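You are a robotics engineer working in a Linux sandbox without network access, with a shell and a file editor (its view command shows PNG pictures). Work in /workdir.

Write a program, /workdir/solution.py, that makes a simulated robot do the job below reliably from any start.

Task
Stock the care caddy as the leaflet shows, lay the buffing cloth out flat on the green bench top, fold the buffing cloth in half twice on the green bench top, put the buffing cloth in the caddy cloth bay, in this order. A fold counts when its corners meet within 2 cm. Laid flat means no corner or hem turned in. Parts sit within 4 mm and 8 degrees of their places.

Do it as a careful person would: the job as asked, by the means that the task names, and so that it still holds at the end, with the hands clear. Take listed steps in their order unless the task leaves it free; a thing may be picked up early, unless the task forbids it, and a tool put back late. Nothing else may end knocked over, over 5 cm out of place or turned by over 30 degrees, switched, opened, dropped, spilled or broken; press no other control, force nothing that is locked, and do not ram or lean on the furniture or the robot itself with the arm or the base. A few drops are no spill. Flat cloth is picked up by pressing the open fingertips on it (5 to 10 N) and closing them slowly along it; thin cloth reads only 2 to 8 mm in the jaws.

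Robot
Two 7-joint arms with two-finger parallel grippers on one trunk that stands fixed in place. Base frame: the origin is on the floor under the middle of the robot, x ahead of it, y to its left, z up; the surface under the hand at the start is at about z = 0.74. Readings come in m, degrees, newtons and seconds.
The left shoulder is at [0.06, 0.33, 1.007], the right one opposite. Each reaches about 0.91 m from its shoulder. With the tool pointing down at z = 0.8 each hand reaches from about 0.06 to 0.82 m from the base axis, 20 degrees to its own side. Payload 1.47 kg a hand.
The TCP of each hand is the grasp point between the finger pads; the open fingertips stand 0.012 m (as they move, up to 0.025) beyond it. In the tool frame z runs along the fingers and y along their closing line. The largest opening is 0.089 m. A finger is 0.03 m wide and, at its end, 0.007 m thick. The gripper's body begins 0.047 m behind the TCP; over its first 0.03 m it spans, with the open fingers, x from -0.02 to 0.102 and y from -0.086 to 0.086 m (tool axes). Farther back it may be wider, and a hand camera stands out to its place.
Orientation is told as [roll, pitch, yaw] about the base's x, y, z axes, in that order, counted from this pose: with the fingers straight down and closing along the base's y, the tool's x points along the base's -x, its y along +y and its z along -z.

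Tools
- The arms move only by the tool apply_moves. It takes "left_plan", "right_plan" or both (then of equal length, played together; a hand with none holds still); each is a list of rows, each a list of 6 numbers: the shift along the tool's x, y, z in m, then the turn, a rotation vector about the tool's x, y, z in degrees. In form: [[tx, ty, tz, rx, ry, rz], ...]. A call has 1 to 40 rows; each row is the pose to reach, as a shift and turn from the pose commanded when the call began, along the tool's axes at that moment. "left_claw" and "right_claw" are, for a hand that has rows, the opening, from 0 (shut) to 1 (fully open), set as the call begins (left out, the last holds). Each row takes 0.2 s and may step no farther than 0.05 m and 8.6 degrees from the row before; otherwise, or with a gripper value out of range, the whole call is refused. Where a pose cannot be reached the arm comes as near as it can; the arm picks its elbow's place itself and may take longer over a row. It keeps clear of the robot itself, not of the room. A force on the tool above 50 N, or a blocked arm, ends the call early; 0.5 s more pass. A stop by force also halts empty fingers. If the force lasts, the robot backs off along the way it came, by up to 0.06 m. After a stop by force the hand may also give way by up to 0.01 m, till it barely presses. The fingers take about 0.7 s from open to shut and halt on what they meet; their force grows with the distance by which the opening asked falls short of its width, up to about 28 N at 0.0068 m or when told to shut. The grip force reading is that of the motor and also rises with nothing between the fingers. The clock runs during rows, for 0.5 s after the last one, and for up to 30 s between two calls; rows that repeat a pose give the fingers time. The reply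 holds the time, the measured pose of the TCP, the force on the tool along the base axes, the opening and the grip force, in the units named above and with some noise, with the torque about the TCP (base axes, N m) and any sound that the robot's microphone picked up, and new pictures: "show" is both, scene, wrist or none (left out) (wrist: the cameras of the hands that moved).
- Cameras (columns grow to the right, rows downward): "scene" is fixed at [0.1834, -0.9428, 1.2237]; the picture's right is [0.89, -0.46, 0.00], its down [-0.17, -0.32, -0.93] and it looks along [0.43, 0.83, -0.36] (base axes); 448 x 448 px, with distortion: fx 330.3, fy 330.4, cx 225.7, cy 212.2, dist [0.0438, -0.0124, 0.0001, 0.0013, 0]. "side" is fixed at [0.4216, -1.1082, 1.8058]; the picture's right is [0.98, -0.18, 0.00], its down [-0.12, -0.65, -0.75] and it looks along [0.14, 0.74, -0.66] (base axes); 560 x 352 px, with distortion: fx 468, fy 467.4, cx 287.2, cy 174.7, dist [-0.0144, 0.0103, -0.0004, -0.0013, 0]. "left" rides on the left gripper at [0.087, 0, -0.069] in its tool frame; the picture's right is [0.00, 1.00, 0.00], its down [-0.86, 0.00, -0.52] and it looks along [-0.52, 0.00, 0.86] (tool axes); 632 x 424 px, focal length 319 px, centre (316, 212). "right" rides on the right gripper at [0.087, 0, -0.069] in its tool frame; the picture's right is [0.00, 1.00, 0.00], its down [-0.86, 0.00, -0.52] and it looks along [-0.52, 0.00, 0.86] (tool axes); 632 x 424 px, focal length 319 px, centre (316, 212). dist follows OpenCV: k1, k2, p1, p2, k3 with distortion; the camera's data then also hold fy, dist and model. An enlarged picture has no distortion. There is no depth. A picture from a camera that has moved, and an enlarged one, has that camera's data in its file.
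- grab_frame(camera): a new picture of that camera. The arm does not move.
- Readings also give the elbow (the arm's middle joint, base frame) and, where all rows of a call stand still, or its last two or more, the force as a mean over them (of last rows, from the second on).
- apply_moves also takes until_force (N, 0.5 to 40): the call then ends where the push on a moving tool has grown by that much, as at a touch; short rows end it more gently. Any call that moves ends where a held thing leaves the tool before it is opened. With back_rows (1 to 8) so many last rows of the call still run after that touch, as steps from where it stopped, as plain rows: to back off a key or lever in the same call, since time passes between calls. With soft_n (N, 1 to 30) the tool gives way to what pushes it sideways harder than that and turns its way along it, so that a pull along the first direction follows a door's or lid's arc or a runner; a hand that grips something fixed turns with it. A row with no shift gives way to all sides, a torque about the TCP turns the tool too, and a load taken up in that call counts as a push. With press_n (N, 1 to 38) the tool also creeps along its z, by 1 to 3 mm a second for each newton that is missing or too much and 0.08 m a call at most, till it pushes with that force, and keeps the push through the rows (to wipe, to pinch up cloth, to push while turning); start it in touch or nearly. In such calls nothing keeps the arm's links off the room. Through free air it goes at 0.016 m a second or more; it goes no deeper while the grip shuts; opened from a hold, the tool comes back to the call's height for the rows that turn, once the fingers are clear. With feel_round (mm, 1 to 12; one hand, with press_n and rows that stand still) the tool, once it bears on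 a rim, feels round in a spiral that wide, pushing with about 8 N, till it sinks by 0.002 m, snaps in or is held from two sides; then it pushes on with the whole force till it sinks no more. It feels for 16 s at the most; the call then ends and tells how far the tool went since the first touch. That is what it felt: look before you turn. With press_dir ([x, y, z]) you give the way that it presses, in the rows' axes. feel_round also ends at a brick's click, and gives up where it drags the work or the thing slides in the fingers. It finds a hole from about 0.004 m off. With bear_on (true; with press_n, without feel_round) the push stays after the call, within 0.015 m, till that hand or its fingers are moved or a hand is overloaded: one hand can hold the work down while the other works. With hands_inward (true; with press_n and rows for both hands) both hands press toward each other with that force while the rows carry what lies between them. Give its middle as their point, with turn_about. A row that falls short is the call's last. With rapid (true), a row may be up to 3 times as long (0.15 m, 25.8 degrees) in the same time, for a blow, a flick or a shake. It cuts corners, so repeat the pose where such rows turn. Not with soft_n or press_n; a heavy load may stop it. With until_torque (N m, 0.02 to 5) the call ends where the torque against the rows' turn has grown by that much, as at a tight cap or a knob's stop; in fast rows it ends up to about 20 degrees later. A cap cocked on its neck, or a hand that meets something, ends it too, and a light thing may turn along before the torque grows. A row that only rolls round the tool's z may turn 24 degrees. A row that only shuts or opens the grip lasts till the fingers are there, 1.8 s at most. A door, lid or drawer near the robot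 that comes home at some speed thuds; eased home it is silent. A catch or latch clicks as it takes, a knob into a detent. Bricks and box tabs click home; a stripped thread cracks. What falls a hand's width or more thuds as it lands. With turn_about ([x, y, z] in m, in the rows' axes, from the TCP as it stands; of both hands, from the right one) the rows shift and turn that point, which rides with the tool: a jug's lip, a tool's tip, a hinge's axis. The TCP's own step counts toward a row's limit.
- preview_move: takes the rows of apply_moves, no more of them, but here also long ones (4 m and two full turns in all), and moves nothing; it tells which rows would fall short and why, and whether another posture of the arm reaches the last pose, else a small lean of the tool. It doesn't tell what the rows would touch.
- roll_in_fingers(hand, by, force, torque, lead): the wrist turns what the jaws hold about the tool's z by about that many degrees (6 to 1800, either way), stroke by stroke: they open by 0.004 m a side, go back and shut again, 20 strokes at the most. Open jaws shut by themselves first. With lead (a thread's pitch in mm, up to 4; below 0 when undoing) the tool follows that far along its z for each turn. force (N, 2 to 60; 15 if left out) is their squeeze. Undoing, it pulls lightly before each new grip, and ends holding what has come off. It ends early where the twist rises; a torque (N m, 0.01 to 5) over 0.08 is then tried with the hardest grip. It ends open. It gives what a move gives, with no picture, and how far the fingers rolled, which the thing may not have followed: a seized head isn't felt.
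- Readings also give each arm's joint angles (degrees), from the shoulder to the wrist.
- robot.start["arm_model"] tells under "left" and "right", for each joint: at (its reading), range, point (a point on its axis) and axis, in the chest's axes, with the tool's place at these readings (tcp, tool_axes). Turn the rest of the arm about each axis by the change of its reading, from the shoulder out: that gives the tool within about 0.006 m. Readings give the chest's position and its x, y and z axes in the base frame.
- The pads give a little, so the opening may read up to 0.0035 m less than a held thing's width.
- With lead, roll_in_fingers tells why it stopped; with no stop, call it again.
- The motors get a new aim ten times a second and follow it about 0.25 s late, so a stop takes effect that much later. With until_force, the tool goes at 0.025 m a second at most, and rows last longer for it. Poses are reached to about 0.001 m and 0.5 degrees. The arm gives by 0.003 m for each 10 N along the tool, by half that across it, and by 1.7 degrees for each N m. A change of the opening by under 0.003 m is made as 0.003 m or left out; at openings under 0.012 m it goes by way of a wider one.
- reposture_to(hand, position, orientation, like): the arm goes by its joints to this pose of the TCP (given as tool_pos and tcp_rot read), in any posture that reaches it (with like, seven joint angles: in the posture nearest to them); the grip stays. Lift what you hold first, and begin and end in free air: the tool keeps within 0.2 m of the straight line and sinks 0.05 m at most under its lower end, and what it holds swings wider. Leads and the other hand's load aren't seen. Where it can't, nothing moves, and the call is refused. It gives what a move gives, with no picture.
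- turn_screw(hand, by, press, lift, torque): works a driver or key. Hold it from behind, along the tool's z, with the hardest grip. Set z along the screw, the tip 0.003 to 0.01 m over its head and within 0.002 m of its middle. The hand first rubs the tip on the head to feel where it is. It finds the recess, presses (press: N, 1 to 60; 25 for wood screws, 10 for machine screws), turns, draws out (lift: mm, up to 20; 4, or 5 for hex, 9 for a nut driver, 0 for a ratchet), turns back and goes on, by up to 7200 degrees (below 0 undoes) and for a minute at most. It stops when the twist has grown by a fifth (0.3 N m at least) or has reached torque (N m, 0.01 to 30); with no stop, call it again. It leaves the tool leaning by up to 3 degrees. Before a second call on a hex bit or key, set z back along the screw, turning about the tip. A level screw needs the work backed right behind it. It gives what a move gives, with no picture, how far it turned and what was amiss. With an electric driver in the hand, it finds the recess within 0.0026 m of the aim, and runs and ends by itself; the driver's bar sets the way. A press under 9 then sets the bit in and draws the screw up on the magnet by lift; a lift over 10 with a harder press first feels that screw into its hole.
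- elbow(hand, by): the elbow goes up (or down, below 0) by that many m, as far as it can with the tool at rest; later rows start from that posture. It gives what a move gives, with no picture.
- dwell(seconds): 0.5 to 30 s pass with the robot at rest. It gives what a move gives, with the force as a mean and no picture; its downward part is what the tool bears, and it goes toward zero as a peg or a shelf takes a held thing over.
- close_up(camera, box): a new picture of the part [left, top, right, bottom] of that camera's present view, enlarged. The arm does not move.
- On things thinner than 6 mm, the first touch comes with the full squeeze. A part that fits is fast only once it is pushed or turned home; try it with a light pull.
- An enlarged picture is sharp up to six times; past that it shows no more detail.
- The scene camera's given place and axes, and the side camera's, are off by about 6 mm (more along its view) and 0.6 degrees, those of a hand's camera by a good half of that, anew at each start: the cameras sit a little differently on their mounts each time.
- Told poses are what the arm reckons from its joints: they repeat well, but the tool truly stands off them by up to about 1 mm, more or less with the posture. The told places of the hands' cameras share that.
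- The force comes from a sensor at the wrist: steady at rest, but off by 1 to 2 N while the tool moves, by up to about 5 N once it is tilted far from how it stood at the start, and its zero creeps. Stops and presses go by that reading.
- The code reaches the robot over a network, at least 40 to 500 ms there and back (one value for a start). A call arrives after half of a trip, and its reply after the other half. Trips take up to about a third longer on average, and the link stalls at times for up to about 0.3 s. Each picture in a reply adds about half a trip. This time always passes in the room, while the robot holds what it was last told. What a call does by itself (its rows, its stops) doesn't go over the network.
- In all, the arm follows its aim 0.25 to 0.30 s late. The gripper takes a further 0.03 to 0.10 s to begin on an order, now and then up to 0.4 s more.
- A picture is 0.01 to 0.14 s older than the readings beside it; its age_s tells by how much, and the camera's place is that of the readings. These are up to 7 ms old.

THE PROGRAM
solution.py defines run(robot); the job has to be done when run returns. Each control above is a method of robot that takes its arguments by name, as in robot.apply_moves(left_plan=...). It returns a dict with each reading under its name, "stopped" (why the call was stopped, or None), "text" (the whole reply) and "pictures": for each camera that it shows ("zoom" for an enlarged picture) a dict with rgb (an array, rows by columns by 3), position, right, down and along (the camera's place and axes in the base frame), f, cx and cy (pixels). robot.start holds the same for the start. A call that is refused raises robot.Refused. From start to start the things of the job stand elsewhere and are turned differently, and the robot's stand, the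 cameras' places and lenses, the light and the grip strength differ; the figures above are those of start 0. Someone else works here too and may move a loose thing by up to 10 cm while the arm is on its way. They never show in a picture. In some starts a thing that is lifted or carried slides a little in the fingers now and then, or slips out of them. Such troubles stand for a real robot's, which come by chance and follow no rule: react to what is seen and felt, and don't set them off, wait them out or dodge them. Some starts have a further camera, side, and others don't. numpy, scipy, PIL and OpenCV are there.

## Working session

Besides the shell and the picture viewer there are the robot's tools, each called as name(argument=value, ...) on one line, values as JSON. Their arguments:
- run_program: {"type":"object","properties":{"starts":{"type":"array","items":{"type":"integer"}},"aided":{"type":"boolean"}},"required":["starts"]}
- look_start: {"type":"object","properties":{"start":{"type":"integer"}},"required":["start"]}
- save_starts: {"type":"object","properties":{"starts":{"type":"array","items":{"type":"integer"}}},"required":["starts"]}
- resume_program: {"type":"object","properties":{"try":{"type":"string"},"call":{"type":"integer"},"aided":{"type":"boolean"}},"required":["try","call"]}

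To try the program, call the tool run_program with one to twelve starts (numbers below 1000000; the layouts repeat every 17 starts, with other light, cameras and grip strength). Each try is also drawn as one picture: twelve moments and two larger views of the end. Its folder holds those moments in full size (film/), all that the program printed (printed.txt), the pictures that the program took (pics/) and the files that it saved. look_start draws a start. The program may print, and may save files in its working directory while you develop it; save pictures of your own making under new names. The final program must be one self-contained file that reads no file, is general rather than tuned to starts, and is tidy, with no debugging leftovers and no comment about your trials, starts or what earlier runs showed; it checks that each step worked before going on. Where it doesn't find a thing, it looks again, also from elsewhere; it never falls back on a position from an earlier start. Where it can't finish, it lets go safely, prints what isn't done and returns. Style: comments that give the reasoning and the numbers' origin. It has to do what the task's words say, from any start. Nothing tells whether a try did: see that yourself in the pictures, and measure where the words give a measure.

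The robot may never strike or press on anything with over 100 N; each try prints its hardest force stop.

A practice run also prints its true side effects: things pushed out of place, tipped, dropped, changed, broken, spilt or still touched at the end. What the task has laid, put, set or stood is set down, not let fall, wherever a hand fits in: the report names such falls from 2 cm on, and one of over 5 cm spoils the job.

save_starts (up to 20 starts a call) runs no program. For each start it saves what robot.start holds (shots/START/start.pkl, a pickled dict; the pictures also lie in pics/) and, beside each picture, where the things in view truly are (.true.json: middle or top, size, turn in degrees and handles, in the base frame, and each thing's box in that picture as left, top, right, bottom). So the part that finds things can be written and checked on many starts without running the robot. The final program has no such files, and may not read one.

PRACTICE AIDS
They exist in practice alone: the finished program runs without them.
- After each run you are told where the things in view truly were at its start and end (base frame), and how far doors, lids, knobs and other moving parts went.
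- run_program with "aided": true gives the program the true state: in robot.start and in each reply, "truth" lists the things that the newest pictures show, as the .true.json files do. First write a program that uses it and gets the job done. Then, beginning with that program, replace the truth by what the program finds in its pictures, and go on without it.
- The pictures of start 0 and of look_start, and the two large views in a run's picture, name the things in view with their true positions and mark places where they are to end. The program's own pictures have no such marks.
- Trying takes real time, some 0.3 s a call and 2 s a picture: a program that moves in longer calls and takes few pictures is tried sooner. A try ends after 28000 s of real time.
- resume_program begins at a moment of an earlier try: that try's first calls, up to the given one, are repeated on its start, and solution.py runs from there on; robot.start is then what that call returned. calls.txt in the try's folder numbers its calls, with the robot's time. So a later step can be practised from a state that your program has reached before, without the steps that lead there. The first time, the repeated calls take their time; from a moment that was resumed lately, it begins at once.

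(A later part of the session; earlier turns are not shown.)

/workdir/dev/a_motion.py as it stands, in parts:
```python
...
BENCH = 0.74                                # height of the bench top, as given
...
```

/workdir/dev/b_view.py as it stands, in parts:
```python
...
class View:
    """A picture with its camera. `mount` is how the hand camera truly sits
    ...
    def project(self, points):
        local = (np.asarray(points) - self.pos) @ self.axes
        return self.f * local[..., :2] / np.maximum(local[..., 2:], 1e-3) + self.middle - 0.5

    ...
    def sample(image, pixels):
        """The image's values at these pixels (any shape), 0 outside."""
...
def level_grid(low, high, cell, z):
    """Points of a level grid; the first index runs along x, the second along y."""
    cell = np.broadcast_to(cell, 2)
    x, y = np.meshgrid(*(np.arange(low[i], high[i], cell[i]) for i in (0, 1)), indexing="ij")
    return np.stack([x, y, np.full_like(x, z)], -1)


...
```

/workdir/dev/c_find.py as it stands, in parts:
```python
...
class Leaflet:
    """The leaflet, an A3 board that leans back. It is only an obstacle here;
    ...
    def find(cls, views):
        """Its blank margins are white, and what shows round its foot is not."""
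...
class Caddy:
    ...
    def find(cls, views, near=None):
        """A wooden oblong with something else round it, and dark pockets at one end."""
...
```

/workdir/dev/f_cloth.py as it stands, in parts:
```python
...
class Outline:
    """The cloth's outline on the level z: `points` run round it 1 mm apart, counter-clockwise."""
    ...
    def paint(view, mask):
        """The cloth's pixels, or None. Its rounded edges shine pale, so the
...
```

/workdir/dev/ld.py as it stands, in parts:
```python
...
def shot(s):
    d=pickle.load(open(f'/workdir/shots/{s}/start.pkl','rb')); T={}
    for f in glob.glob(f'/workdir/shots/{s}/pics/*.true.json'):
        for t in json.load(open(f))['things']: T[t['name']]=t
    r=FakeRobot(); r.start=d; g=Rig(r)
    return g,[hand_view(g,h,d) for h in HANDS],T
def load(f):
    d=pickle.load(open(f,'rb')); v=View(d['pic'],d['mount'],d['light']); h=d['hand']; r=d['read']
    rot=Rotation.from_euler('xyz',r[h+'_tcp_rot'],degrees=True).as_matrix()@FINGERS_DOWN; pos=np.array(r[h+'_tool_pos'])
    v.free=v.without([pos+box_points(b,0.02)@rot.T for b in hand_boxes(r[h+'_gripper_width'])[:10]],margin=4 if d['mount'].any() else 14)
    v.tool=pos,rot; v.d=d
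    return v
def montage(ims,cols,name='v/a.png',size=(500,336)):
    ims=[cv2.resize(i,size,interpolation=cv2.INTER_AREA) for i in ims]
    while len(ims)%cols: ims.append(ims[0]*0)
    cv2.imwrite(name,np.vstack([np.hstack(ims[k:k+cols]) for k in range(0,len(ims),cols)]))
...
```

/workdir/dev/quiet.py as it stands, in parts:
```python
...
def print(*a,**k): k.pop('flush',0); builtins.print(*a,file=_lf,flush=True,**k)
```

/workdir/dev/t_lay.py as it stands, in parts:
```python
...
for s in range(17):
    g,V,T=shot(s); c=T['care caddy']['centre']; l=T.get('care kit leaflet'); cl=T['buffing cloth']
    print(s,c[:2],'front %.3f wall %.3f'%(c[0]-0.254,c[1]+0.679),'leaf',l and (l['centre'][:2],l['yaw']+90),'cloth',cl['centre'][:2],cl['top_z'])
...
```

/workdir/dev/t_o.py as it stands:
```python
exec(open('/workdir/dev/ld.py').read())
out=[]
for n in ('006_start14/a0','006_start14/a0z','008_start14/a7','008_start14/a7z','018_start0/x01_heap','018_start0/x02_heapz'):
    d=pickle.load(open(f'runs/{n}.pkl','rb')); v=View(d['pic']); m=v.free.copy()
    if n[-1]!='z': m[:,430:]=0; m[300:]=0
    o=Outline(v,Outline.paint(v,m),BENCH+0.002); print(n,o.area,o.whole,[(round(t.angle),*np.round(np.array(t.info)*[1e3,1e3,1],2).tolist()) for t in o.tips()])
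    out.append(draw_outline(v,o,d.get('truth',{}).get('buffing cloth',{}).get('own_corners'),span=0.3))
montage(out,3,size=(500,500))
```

View /workdir/v/a.png

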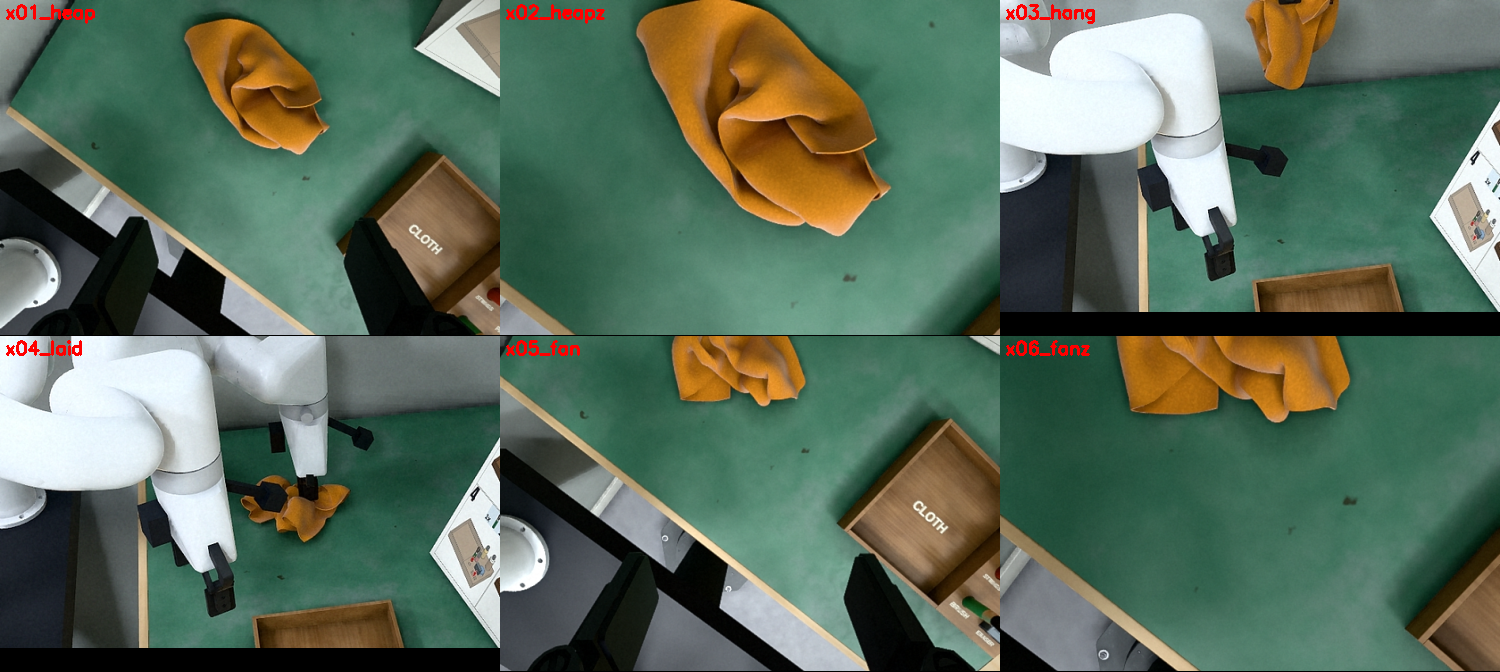

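```bash
cd /workdir && python3 - <<'E'
exec(open('dev/ld.py').read())
ims=[]
for n in ('006_start14/a0','006_start14/a1','006_start14/a2','007_start14/a3','007_start14/a4','007_start14/a5','008_start14/a5','008_start14/a6','008_start14/a7z'):
    d=pickle.load(open(f'runs/{n}.pkl','rb')); im=np.ascontiguousarray(d['pic']['rgb'][:,:,::-1]); cv2.putText(im,n,(5,20),0,0.6,(0,0,255),2); ims.append(im)
    print(n,d.get('truth',{}).get('buffing cloth'))
montage(ims,3)
E
cat dev/c_find.py | sed -n 1,200p
```

```text
006_start14/a0 {'name': 'buffing cloth', 'centre': [0.665, 0.206, 0.757], 'corners': [[0.608, 0.136, 0.774], [0.655, 0.102, 0.763], [0.745, 0.294, 0.753], [0.681, 0.338, 0.741]], 'top_z': 0.794, 'own_corners': [[0.62, 0.21, 0.741], [0.648, 0.113, 0.741], [0.64, 0.216, 0.748], [0.681, 0.338, 0.741]], 'lies_open': 0.22}
006_start14/a1 {'name': 'buffing cloth', 'centre': [0.666, 0.218, 0.755], 'corners': [[0.606, 0.148, 0.741], [0.661, 0.114, 0.773], [0.745, 0.309, 0.761], [0.694, 0.334, 0.742]], 'top_z': 0.791, 'own_corners': [[0.621, 0.213, 0.741], [0.644, 0.108, 0.741], [0.639, 0.232, 0.749], [0.694, 0.334, 0.742]], 'lies_open': 0.22}
006_start14/a2 {'name': 'buffing cloth', 'centre': [0.673, 0.236, 0.77], 'corners': [[0.603, 0.155, 0.749], [0.636, 0.112, 0.751], [0.739, 0.316, 0.83], [0.7, 0.329, 0.813]], 'top_z': 0.844, 'own_corners': [[0.627, 0.223, 0.741], [0.636, 0.112, 0.751], [0.65, 0.26, 0.747], [0.7, 0.329, 0.813]], 'lies_open': 0.2}
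007_start14/a3 {'name': 'buffing cloth', 'centre': [0.624, 0.208, 1.064], 'corners': [[0.57, 0.187, 1.098], [0.619, 0.14, 1.071], [0.71, 0.236, 0.953], [0.656, 0.252, 0.94]], 'top_z': 1.212, 'own_corners': [[0.71, 0.236, 0.953], [0.612, 0.166, 0.909], [0.586, 0.205, 1.088], [0.612, 0.235, 1.181]], 'lies_open': 0.1}
007_start14/a4 {'name': 'buffing cloth', 'centre': [0.622, 0.21, 1.064], 'corners': [[0.571, 0.159, 1.103], [0.612, 0.138, 1.073], [0.707, 0.266, 0.957], [0.707, 0.266, 0.957]], 'top_z': 1.212, 'own_corners': [[0.707, 0.266, 0.957], [0.587, 0.17, 0.91], [0.588, 0.205, 1.088], [0.612, 0.235, 1.181]], 'lies_open': 0.1}
007_start14/a5 {'name': 'buffing cloth', 'centre': [0.589, 0.2, 1.049], 'corners': [[0.527, 0.212, 1.057], [0.528, 0.172, 0.988], [0.651, 0.164, 0.934], [0.636, 0.231, 0.929]], 'top_z': 1.198, 'own_corners': [[0.651, 0.164, 0.934], [0.538, 0.184, 0.889], [0.617, 0.234, 1.081], [0.608, 0.196, 1.179]], 'lies_open': 0.1}
008_start14/a5 {'name': 'buffing cloth', 'centre': [0.624, 0.209, 1.061], 'corners': [[0.578, 0.164, 1.087], [0.618, 0.135, 1.068], [0.704, 0.25, 0.951], [0.65, 0.26, 0.938]], 'top_z': 1.212, 'own_corners': [[0.704, 0.25, 0.951], [0.602, 0.163, 0.904], [0.586, 0.219, 1.079], [0.614, 0.234, 1.181]], 'lies_open': 0.1}
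008_start14/a6 {'name': 'buffing cloth', 'centre': [0.588, 0.199, 0.75], 'corners': [[0.464, 0.198, 0.748], [0.52, 0.146, 0.75], [0.722, 0.173, 0.741], [0.675, 0.305, 0.741]], 'top_z': 0.781, 'own_corners': [[0.703, 0.276, 0.757], [0.708, 0.174, 0.741], [0.508, 0.216, 0.741], [0.485, 0.218, 0.754]], 'lies_open': 0.35}
008_start14/a7z {'name': 'buffing cloth', 'centre': [0.587, 0.198, 0.75], 'corners': [[0.453, 0.212, 0.771], [0.464, 0.156, 0.741], [0.722, 0.173, 0.741], [0.675, 0.305, 0.741]], 'top_z': 0.781, 'own_corners': [[0.703, 0.276, 0.757], [0.709, 0.174, 0.741], [0.507, 0.215, 0.741], [0.472, 0.236, 0.75]], 'lies_open': 0.36}


# ---------------------------------------------------------------------------
# The bench and what stands on it. All sizes were measured in close pictures.
# ---------------------------------------------------------------------------
REACHED = ((0.10, -0.75), (1.00, 0.90))     # the part of the bench that is searched: x, y from and to


def green_edges(views):
    """Front edge (x) and left edge (y) of the green top; a wall stands on the
    left one. None for an edge that no picture shows."""
    cell = 0.005
    grid = level_grid(*REACHED, cell, BENCH)
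    green, seen = np.zeros(grid.shape[:2], bool), np.zeros(grid.shape[:2], bool)
    for view in views:
        pixels = view.project(grid)
        green |= view.sample(view.paint("green"), pixels) > 0.5
        seen |= view.sample(view.free, pixels) > 0.5
    green = ndimage.binary_opening(green, iterations=3)

    def last_green(green, seen):
        # Only lines count that are still in sight 0.03 m past their last green.
        ends = [np.flatnonzero(row)[-1] for row in green if row.sum() > 20]
        rows = [row for row, g in zip(seen, green) if g.sum() > 20]
        ends = [end for end, row in zip(ends, rows) if end + 6 < len(row) and row[end:end + 7].all()]
        return np.median(ends) if len(ends) > 10 else None

    left, front = last_green(green, seen), last_green(green[::-1].T, seen[::-1].T)
    return (None if front is None else grid[-1, 0, 0] - front * cell,
            None if left is None else grid[0, 0, 1] + left * cell)


def level_poses(points, yaws):
    return np.array([(x, y, np.radians(yaw)) for x, y in points[:, :2] for yaw in yaws]).reshape(-1, 3)


def best_pose(score, poses, steps, tries=4):
    """Score all poses, and climb on from the best few."""
    if not len(poses):
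        return None, 0.0
    values = np.concatenate([score(poses[i:i + 4000]) for i in range(0, len(poses), 4000)])
    return max((climb(score, poses[i], steps) for i in np.argsort(-values)[:tries]), key=lambda r: r[1])


class Leaflet:
    """The leaflet, an A3 board that leans back. It is only an obstacle here;
    its pose is that of the middle of its foot, x pointing behind it."""

    WIDTH, LENGTH, LEAN = 0.42, 0.297, np.radians(27.0)
    SLOPE = np.array([np.sin(LEAN), 0.0, np.cos(LEAN)])

    @classmethod
    def spots(cls, across, up):
        return np.array([at((0, a), BENCH) + u * cls.SLOPE for a in across for u in up])

    @classmethod
    def find(cls, views):
        """Its blank margins are white, and what shows round its foot is not."""
        edge, along = cls.WIDTH / 2, np.linspace(-0.2, 0.2, 17)
        white = [cls.spots(along, [0.008]), cls.spots(along[::2], [0.05, 0.1]),
                 cls.spots([edge - 0.006, 0.006 - edge], np.linspace(0.01, 0.15, 6))]
        around = [cls.spots(along, [0.0]) - (0.008, 0, 0),
                  np.array([(x, s * (edge + 0.014), BENCH) for x in (0.0, 0.01, 0.02) for s in (1, -1)])]

        def score(poses):
            total = 0
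            for view in views:
                paper = view.paint("paper")
                inside = [share(view, paper, placed(poses, p), 0.5) for p in white]
                outside = [share(view, view.free - paper, placed(poses, p), 0.5) for p in around]
                total += inside[0] * outside[0] * (1 + inside[1] + inside[2] + outside[1]) / 4
            return total

        grid = level_grid((0.4, -0.5), (1.0, 0.7), 0.008, BENCH)[:, ::3].reshape(-1, 3)
        near = np.zeros(len(grid), bool)
        for view in views:
            rim = cv2.morphologyEx(view.paint("paper"), cv2.MORPH_GRADIENT, np.ones((5, 5)))
            near |= view.sample(rim, view.project(grid)) > 0
        pose, value = best_pose(score, level_poses(grid[near], range(-45, 46, 3)), (0.004, 0.016, 0.03))
        return pose if value > 0.5 else None

    @classmethod
    def blocks(cls, pose):
        """The board and the prop behind it, which stands 0.193 m deep."""
        axes, foot = turn(UP, pose[2]), at(pose, BENCH)
        board = Block(foot + axes @ cls.SLOPE * cls.LENGTH / 2, axes @ turn((0, 1, 0), cls.LEAN),
                      (0.003, cls.WIDTH / 2 + 0.005, cls.LENGTH / 2))
        prop = Block(foot + axes @ (0.145, 0, 0.09), axes, (0.05, cls.WIDTH / 2, 0.09))
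        return [board, prop]


class Caddy:
    """The caddy. Its own x runs from its lettered front to its back, its y
    from the pockets to the cloth bay; the pose is x, y and yaw of its middle."""

    HALF, TOP = (0.100, 0.166), BENCH + 0.034
    BAY, BAY_HALF, BAY_FLOOR = (0.0, 0.066), 0.094, BENCH + 0.006
    ROUND = {"polish": (0.066, -0.128, 0.020), "oil": (0.066, -0.060, 0.016),      # x, y, radius
             "paste": (0.000, -0.128, 0.025), "strings": (0.004, -0.060, 0.012),
             "brush": (-0.060, -0.058, 0.010)}
    SLOT = (-0.066, -0.126, 0.011, 0.026)                                          # x, y, half sides

    def __init__(self, pose):
        self.pose = np.array(pose, float)

    def point(self, xy, z):
        return at(self.pose[:2], z) + self.axes() @ at(xy, 0)

    def axes(self):
        return turn(UP, self.pose[2])

    def height(self, points):
        """The level of what lies under these points: the bench, the caddy's top or its bay."""
        local = ((points - self.point((0, 0), 0)) @ self.axes())[..., :2]
        return np.where((np.abs(local - self.BAY) < self.BAY_HALF).all(-1), self.BAY_FLOOR,
                        np.where((np.abs(local) < self.HALF).all(-1), self.TOP, BENCH))

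    def distance(self, points):
        """From the caddy, whose bay is hollow."""
        solid = Block(self.point((0, 0), BENCH), self.axes(), (*self.HALF, self.TOP - BENCH))
        local = ((points - self.point(self.BAY, 0)) @ self.axes())
        hollow = np.minimum(self.BAY_HALF - np.abs(local[..., :2]).max(-1), local[..., 2] - self.BAY_FLOOR)
        return np.maximum(solid.distance(points), hollow)

    @classmethod
    def rectangle(cls, x, y, a, b, spacing):
        sides = []
        for s in (1, -1):
            sides.append(line_outline((x + s * a, y - b, cls.TOP), (x + s * a, y + b, cls.TOP),
                                      (s, 0, 0), int(2 * b / spacing)))
            sides.append(line_outline((x - a, y + s * b, cls.TOP), (x + a, y + s * b, cls.TOP),
                                      (0, s, 0), int(2 * a / spacing)))
        return joined(sides)

    @classmethod
    def rims(cls, filled=()):
        """Outlines of the empty pockets and of the bay's side toward them."""
        rims = [circle_outline((x, y, cls.TOP), r, 36)
                for name, (x, y, r) in cls.ROUND.items() if name not in filled]
        if "eraser" not in filled:
            rims.append(cls.rectangle(*cls.SLOT, 0.0035))
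        y = cls.BAY[1] - cls.BAY_HALF
        return joined(rims + [line_outline((-0.09, y, cls.TOP), (0.09, y, cls.TOP), (0, -1, 0), 24)])

    @classmethod
    def find(cls, views, near=None):
        """A wooden oblong with something else round it, and dark pockets at one end."""
        outline, outward = cls.rectangle(0, 0, *cls.HALF, 0.03)
        inner, outer = outline[:, 0] - 0.006 * outward, outline[:, 0] + 0.008 * outward
        rims, away = cls.rims()
        rims, away = rims[::5, 0], away[::5]

        def score(poses):
            total = 0
            for view in views:
                wood = view.paint("wood")
                # Beside a face that looks toward the camera, the foot is the outline.
                eye = placed(np.c_[np.zeros((len(poses), 2)), -poses[:, 2]], [(1, 0, 0), (0, 1, 0)])
                eye = np.einsum("nk,nkj->nj", view.pos[:2] - poses[:, :2], eye)
                facing = eye @ outward.T > (outline[:, 0] * outward).sum(1)
                beside = placed(poses, outer)
                beside[..., 2][facing] = BENCH
                bright = np.minimum(view.value, 2)
                total += (share(view, wood, placed(poses, inner), 0.6)
                          * share(view, view.free - wood, beside, 0.6)
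                          + share(view, bright, placed(poses, rims + 0.004 * away), 0.6)
                          - share(view, bright, placed(poses, rims - 0.005 * away), 0.6))
            return total

        grid = level_grid(*REACHED, 0.012, cls.TOP).reshape(-1, 3)
        if near is not None:
            grid = grid[np.linalg.norm(grid[:, :2] - near, axis=1) < 0.13]
        patch = grid[:, None] + circle_outline((0, 0, 0), 0.065, 12)[0][:, 0]
        wooden = np.max([share(v, v.paint("wood"), patch, 0.6) for v in views], 0) > 0.7
        pose, value = best_pose(score, level_poses(grid[wooden], range(0, 360, 6)), (0.006, 0.006, 0.05), 8)
        return cls(pose) if value > 0.6 else None

    def fit(self, views, masks=None, filled=(), mount=None, fixed=False):
        """Fit the pose to the edges in these views of one camera; given a
        `mount`, that is fitted too (with `fixed`, alone) and returned.
        self.misfit is then the share of the edges that do not lie on the model."""
        rims, sides = self.rims(filled), self.rectangle(0, 0, *self.HALF, 0.007)
        local, outward = joined([rims, sides])
        count = len(rims[0])
        known = np.r_[self.pose, np.zeros(6) if mount is None else mount]
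        loose = np.r_[[not fixed] * 3, [mount is not None] * 6]
        # The given errors of a hand camera, 3.5 mm and 0.35 degrees, hold the mount in bounds.
        weight = np.r_[np.zeros(3), np.full(3, 1 / 0.0035), np.full(3, 1 / np.radians(0.35))]

        def arrange(values):
            known[loose] = values
            self.pose = known[:3].copy()
            if mount is not None:
                for view in views:
                    view.seat(known[3:])
            return self.point((0, 0), 0) + local @ self.axes().T

        for reach in (8, 4, 2):
            points, out = arrange(known[loose]), outward @ self.axes().T
            edges, expected = [], 0
```

View /workdir/v/a.png

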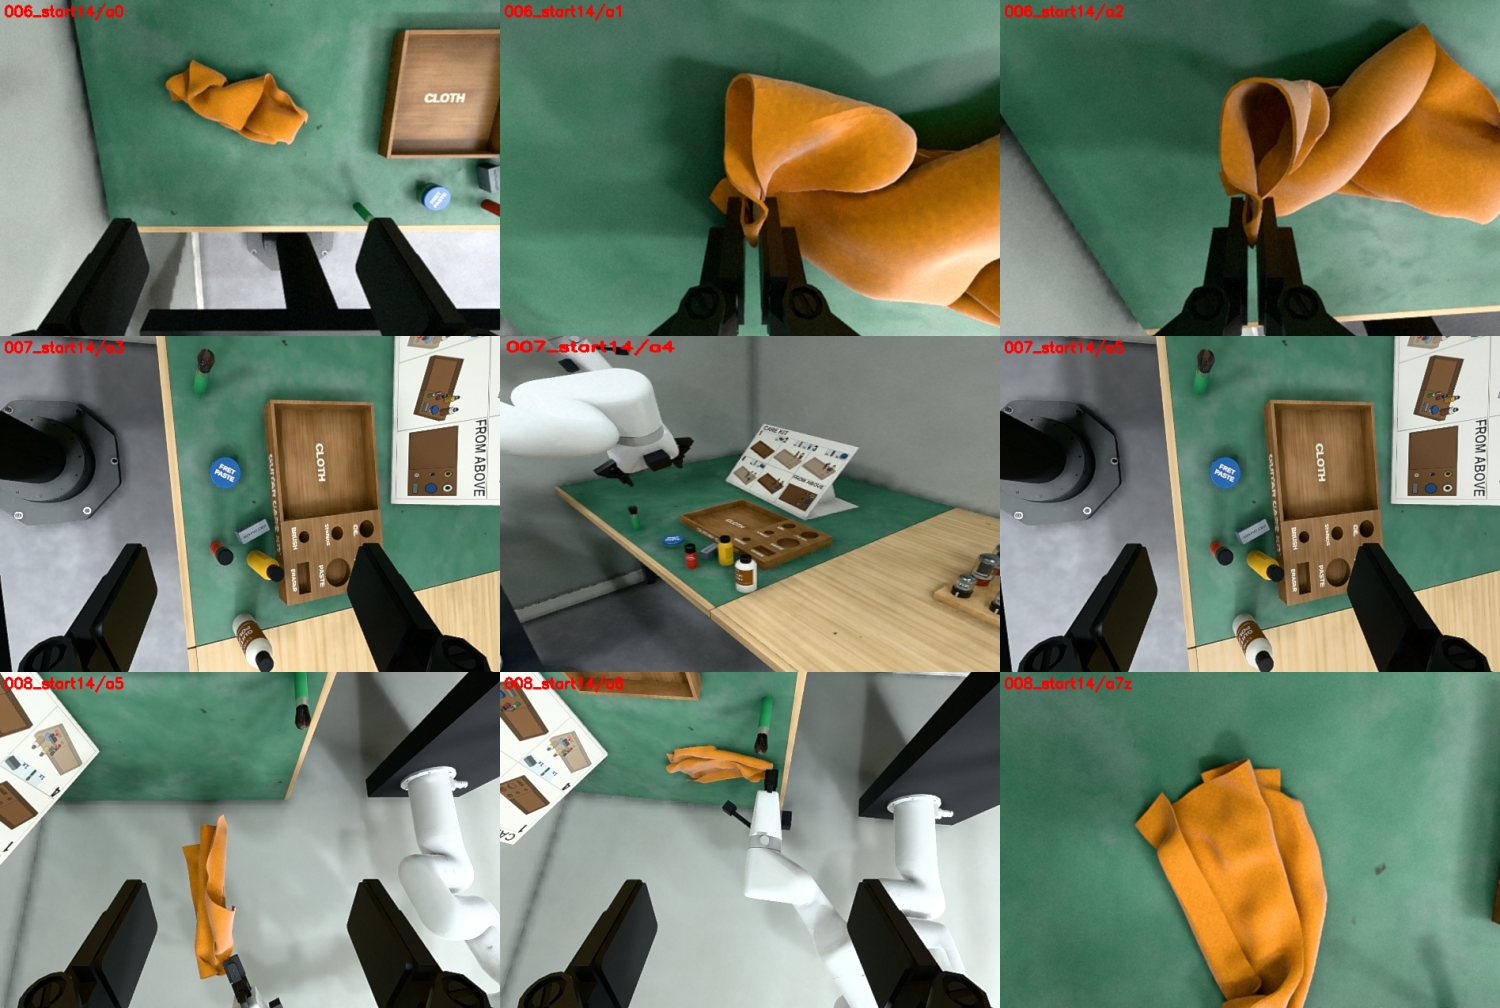

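```bash
cd /workdir && python3 - <<'E'
exec(open('dev/ld.py').read())
for s in range(17):
    g,vs,T=shot(s); c=T['care caddy']['centre']; LE=c[1]+0.166; F=c[0]-0.254
    lf=Leaflet.find(vs)
    print(s,'F',round(F,3),'LE',round(LE,3),'leaf',None if lf is None else np.round([lf[0]-F,lf[1]-LE,lf[2]*57.3],2),'cloth',np.round(np.array(T['buffing cloth']['centre'][:2])-[F,LE],2),[(n[:9],round(t['centre'][0]-F,2),round(t['centre'][1]-LE,2)) for n,t in T.items() if 'centre' in t and t['centre'][1]>LE-0.04 and 'cloth' not in n and 'eaflet' not in n])
g,vs,T=shot(0); print(np.degrees(g.chain['left'].limits).round()); print(g.chain['left'].points)
E
```

```text
0 F 0.278 LE -0.036 leaf [ 0.48 -0.08 14.15] cloth [0.25 0.24] [('fret eras', 0.17, 0.1), ('dusting b', 0.19, 0.03)]
1 F 0.378 LE -0.036 leaf [ 0.45  0.03 21.87] cloth [0.19 0.23] [('fret past', 0.07, 0.12), ('fret eras', 0.27, 0.07), ('dusting b', 0.13, 0.02)]
2 F 0.328 LE -0.036 leaf [ 0.47  0.02 -9.01] cloth [0.19 0.26] [('lemon oil', 0.16, 0.07), ('fret eras', 0.03, 0.04), ('dusting b', 0.22, 0.09)]
3 F 0.278 LE -0.036 leaf [  0.48  -0.04 -16.29] cloth [0.28 0.22] [('fret past', 0.11, 0.2), ('dusting b', 0.15, 0.06)]
4 F 0.278 LE -0.036 leaf [ 0.48 -0.05 21.43] cloth [0.29 0.24] [('lemon oil', 0.13, 0.15), ('dusting b', 0.13, 0.08)]
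5 F 0.278 LE 0.014 leaf [ 0.46  0.01 -0.86] cloth [0.21 0.18] [('fret eras', 0.18, 0.04)]
6 F 0.378 LE -0.036 leaf [ 0.48  0.01 10.71] cloth [0.27 0.25] [('fret past', 0.09, 0.07), ('dusting b', 0.15, 0.03)]
7 F 0.278 LE 0.064 leaf [ 0.47 -0.12 -0.43] cloth [0.18 0.18] [('fret past', 0.04, 0.08), ('dusting b', 0.06, -0.04)]
8 F 0.328 LE 0.014 leaf [ 0.39 -0.13 -2.15] cloth [0.2  0.26] [('dusting b', 0.07, 0.09)]
9 F 0.278 LE -0.036 leaf [ 0.41 -0.05  6.  ] cloth [0.28 0.19] [('fret past', 0.13, 0.08), ('dusting b', 0.05, -0.01)]
10 F 0.428 LE -0.036 leaf [ 0.46 -0.1  13.29] cloth [0.24 0.29] [('fret past', 0.06, 0.08), ('dusting b', 0.12, -0.02)]
11 F 0.378 LE 0.064 leaf [ 0.46  0.01 14.15] cloth [0.25 0.25] [('fret past', 0.24, 0.04), ('dusting b', 0.13, 0.06)]
12 F 0.278 LE 0.164 leaf [ 0.44 -0.1  17.99] cloth [0.28 0.2 ] [('fret eras', 0.08, 0.05), ('dusting b', 0.14, 0.07)]
13 F 0.378 LE 0.064 leaf [ 0.44 -0.08  2.57] cloth [0.22 0.22] [('fret past', 0.04, 0.07), ('dusting b', 0.12, -0.03)]
14 F 0.428 LE -0.036 leaf [ 0.43  0.02 -6.85] cloth [0.24 0.24] [('dusting b', 0.05, 0.03)]
15 F 0.228 LE 0.014 leaf [0.43 0.01 6.  ] cloth [0.24 0.23] [('fret eras', 0.03, -0.02), ('dusting b', 0.13, 0.08)]
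16 F 0.428 LE -0.036 leaf [0.47 0.03 3.42] cloth [0.26 0.29] [('lemon oil', 0.18, 0.08), ('dusting b', 0.1, 0.12)]
[[-175.  175.]
 [-116.  118.]
 [-175.  175.]
 [  -3.  181.]
 [-175.  175.]
 [ -95.  178.]
 [-175.  175.]]
[[ 0.06  0.33  1.01]
 [ 0.06  0.33  1.01]
 [-0.01  0.39  1.29]
 [ 0.04  0.37  1.3 ]
 [ 0.36  0.22  1.3 ]
 [ 0.36  0.22  1.3 ]
 [ 0.42  0.19  1.2 ]]
```

```bash
cd /workdir && python3 - <<'E'
exec(open('dev/ld.py').read())
out=[]
for n in ('008_start14/a7','008_start14/a7z','018_start0/x02_heapz'):
    d=pickle.load(open(f'runs/{n}.pkl','rb')); v=View(d['pic']); m=v.free.copy(); print(v.rgb.shape,v.f)
    if n[-1]!='z': m[:,430:]=0; m[300:]=0
    o=Outline(v,Outline.paint(v,m),BENCH+0.002)
    G=level_grid(o.middle[:2]-0.15,o.middle[:2]+0.15,0.0006,o.z)[::-1,::-1]
    px=v.project(G); L=v.sample(v.log[...,0],px); L=cv2.GaussianBlur(L,(0,0),1.2)
    g=np.hypot(*np.gradient(L))/0.6
    out.append(v.sample(v.rgb,px)[:,:,::-1].copy()); out.append(cv2.applyColorMap(np.clip(g/0.1*255,0,255).astype(np.uint8),cv2.COLORMAP_JET))
montage(out[0::2]+out[1::2],3,size=(500,500))
E
```

```text
(424, 632, 3) 318.9
(424, 632, 3) 607.0
(424, 632, 3) 559.8
```

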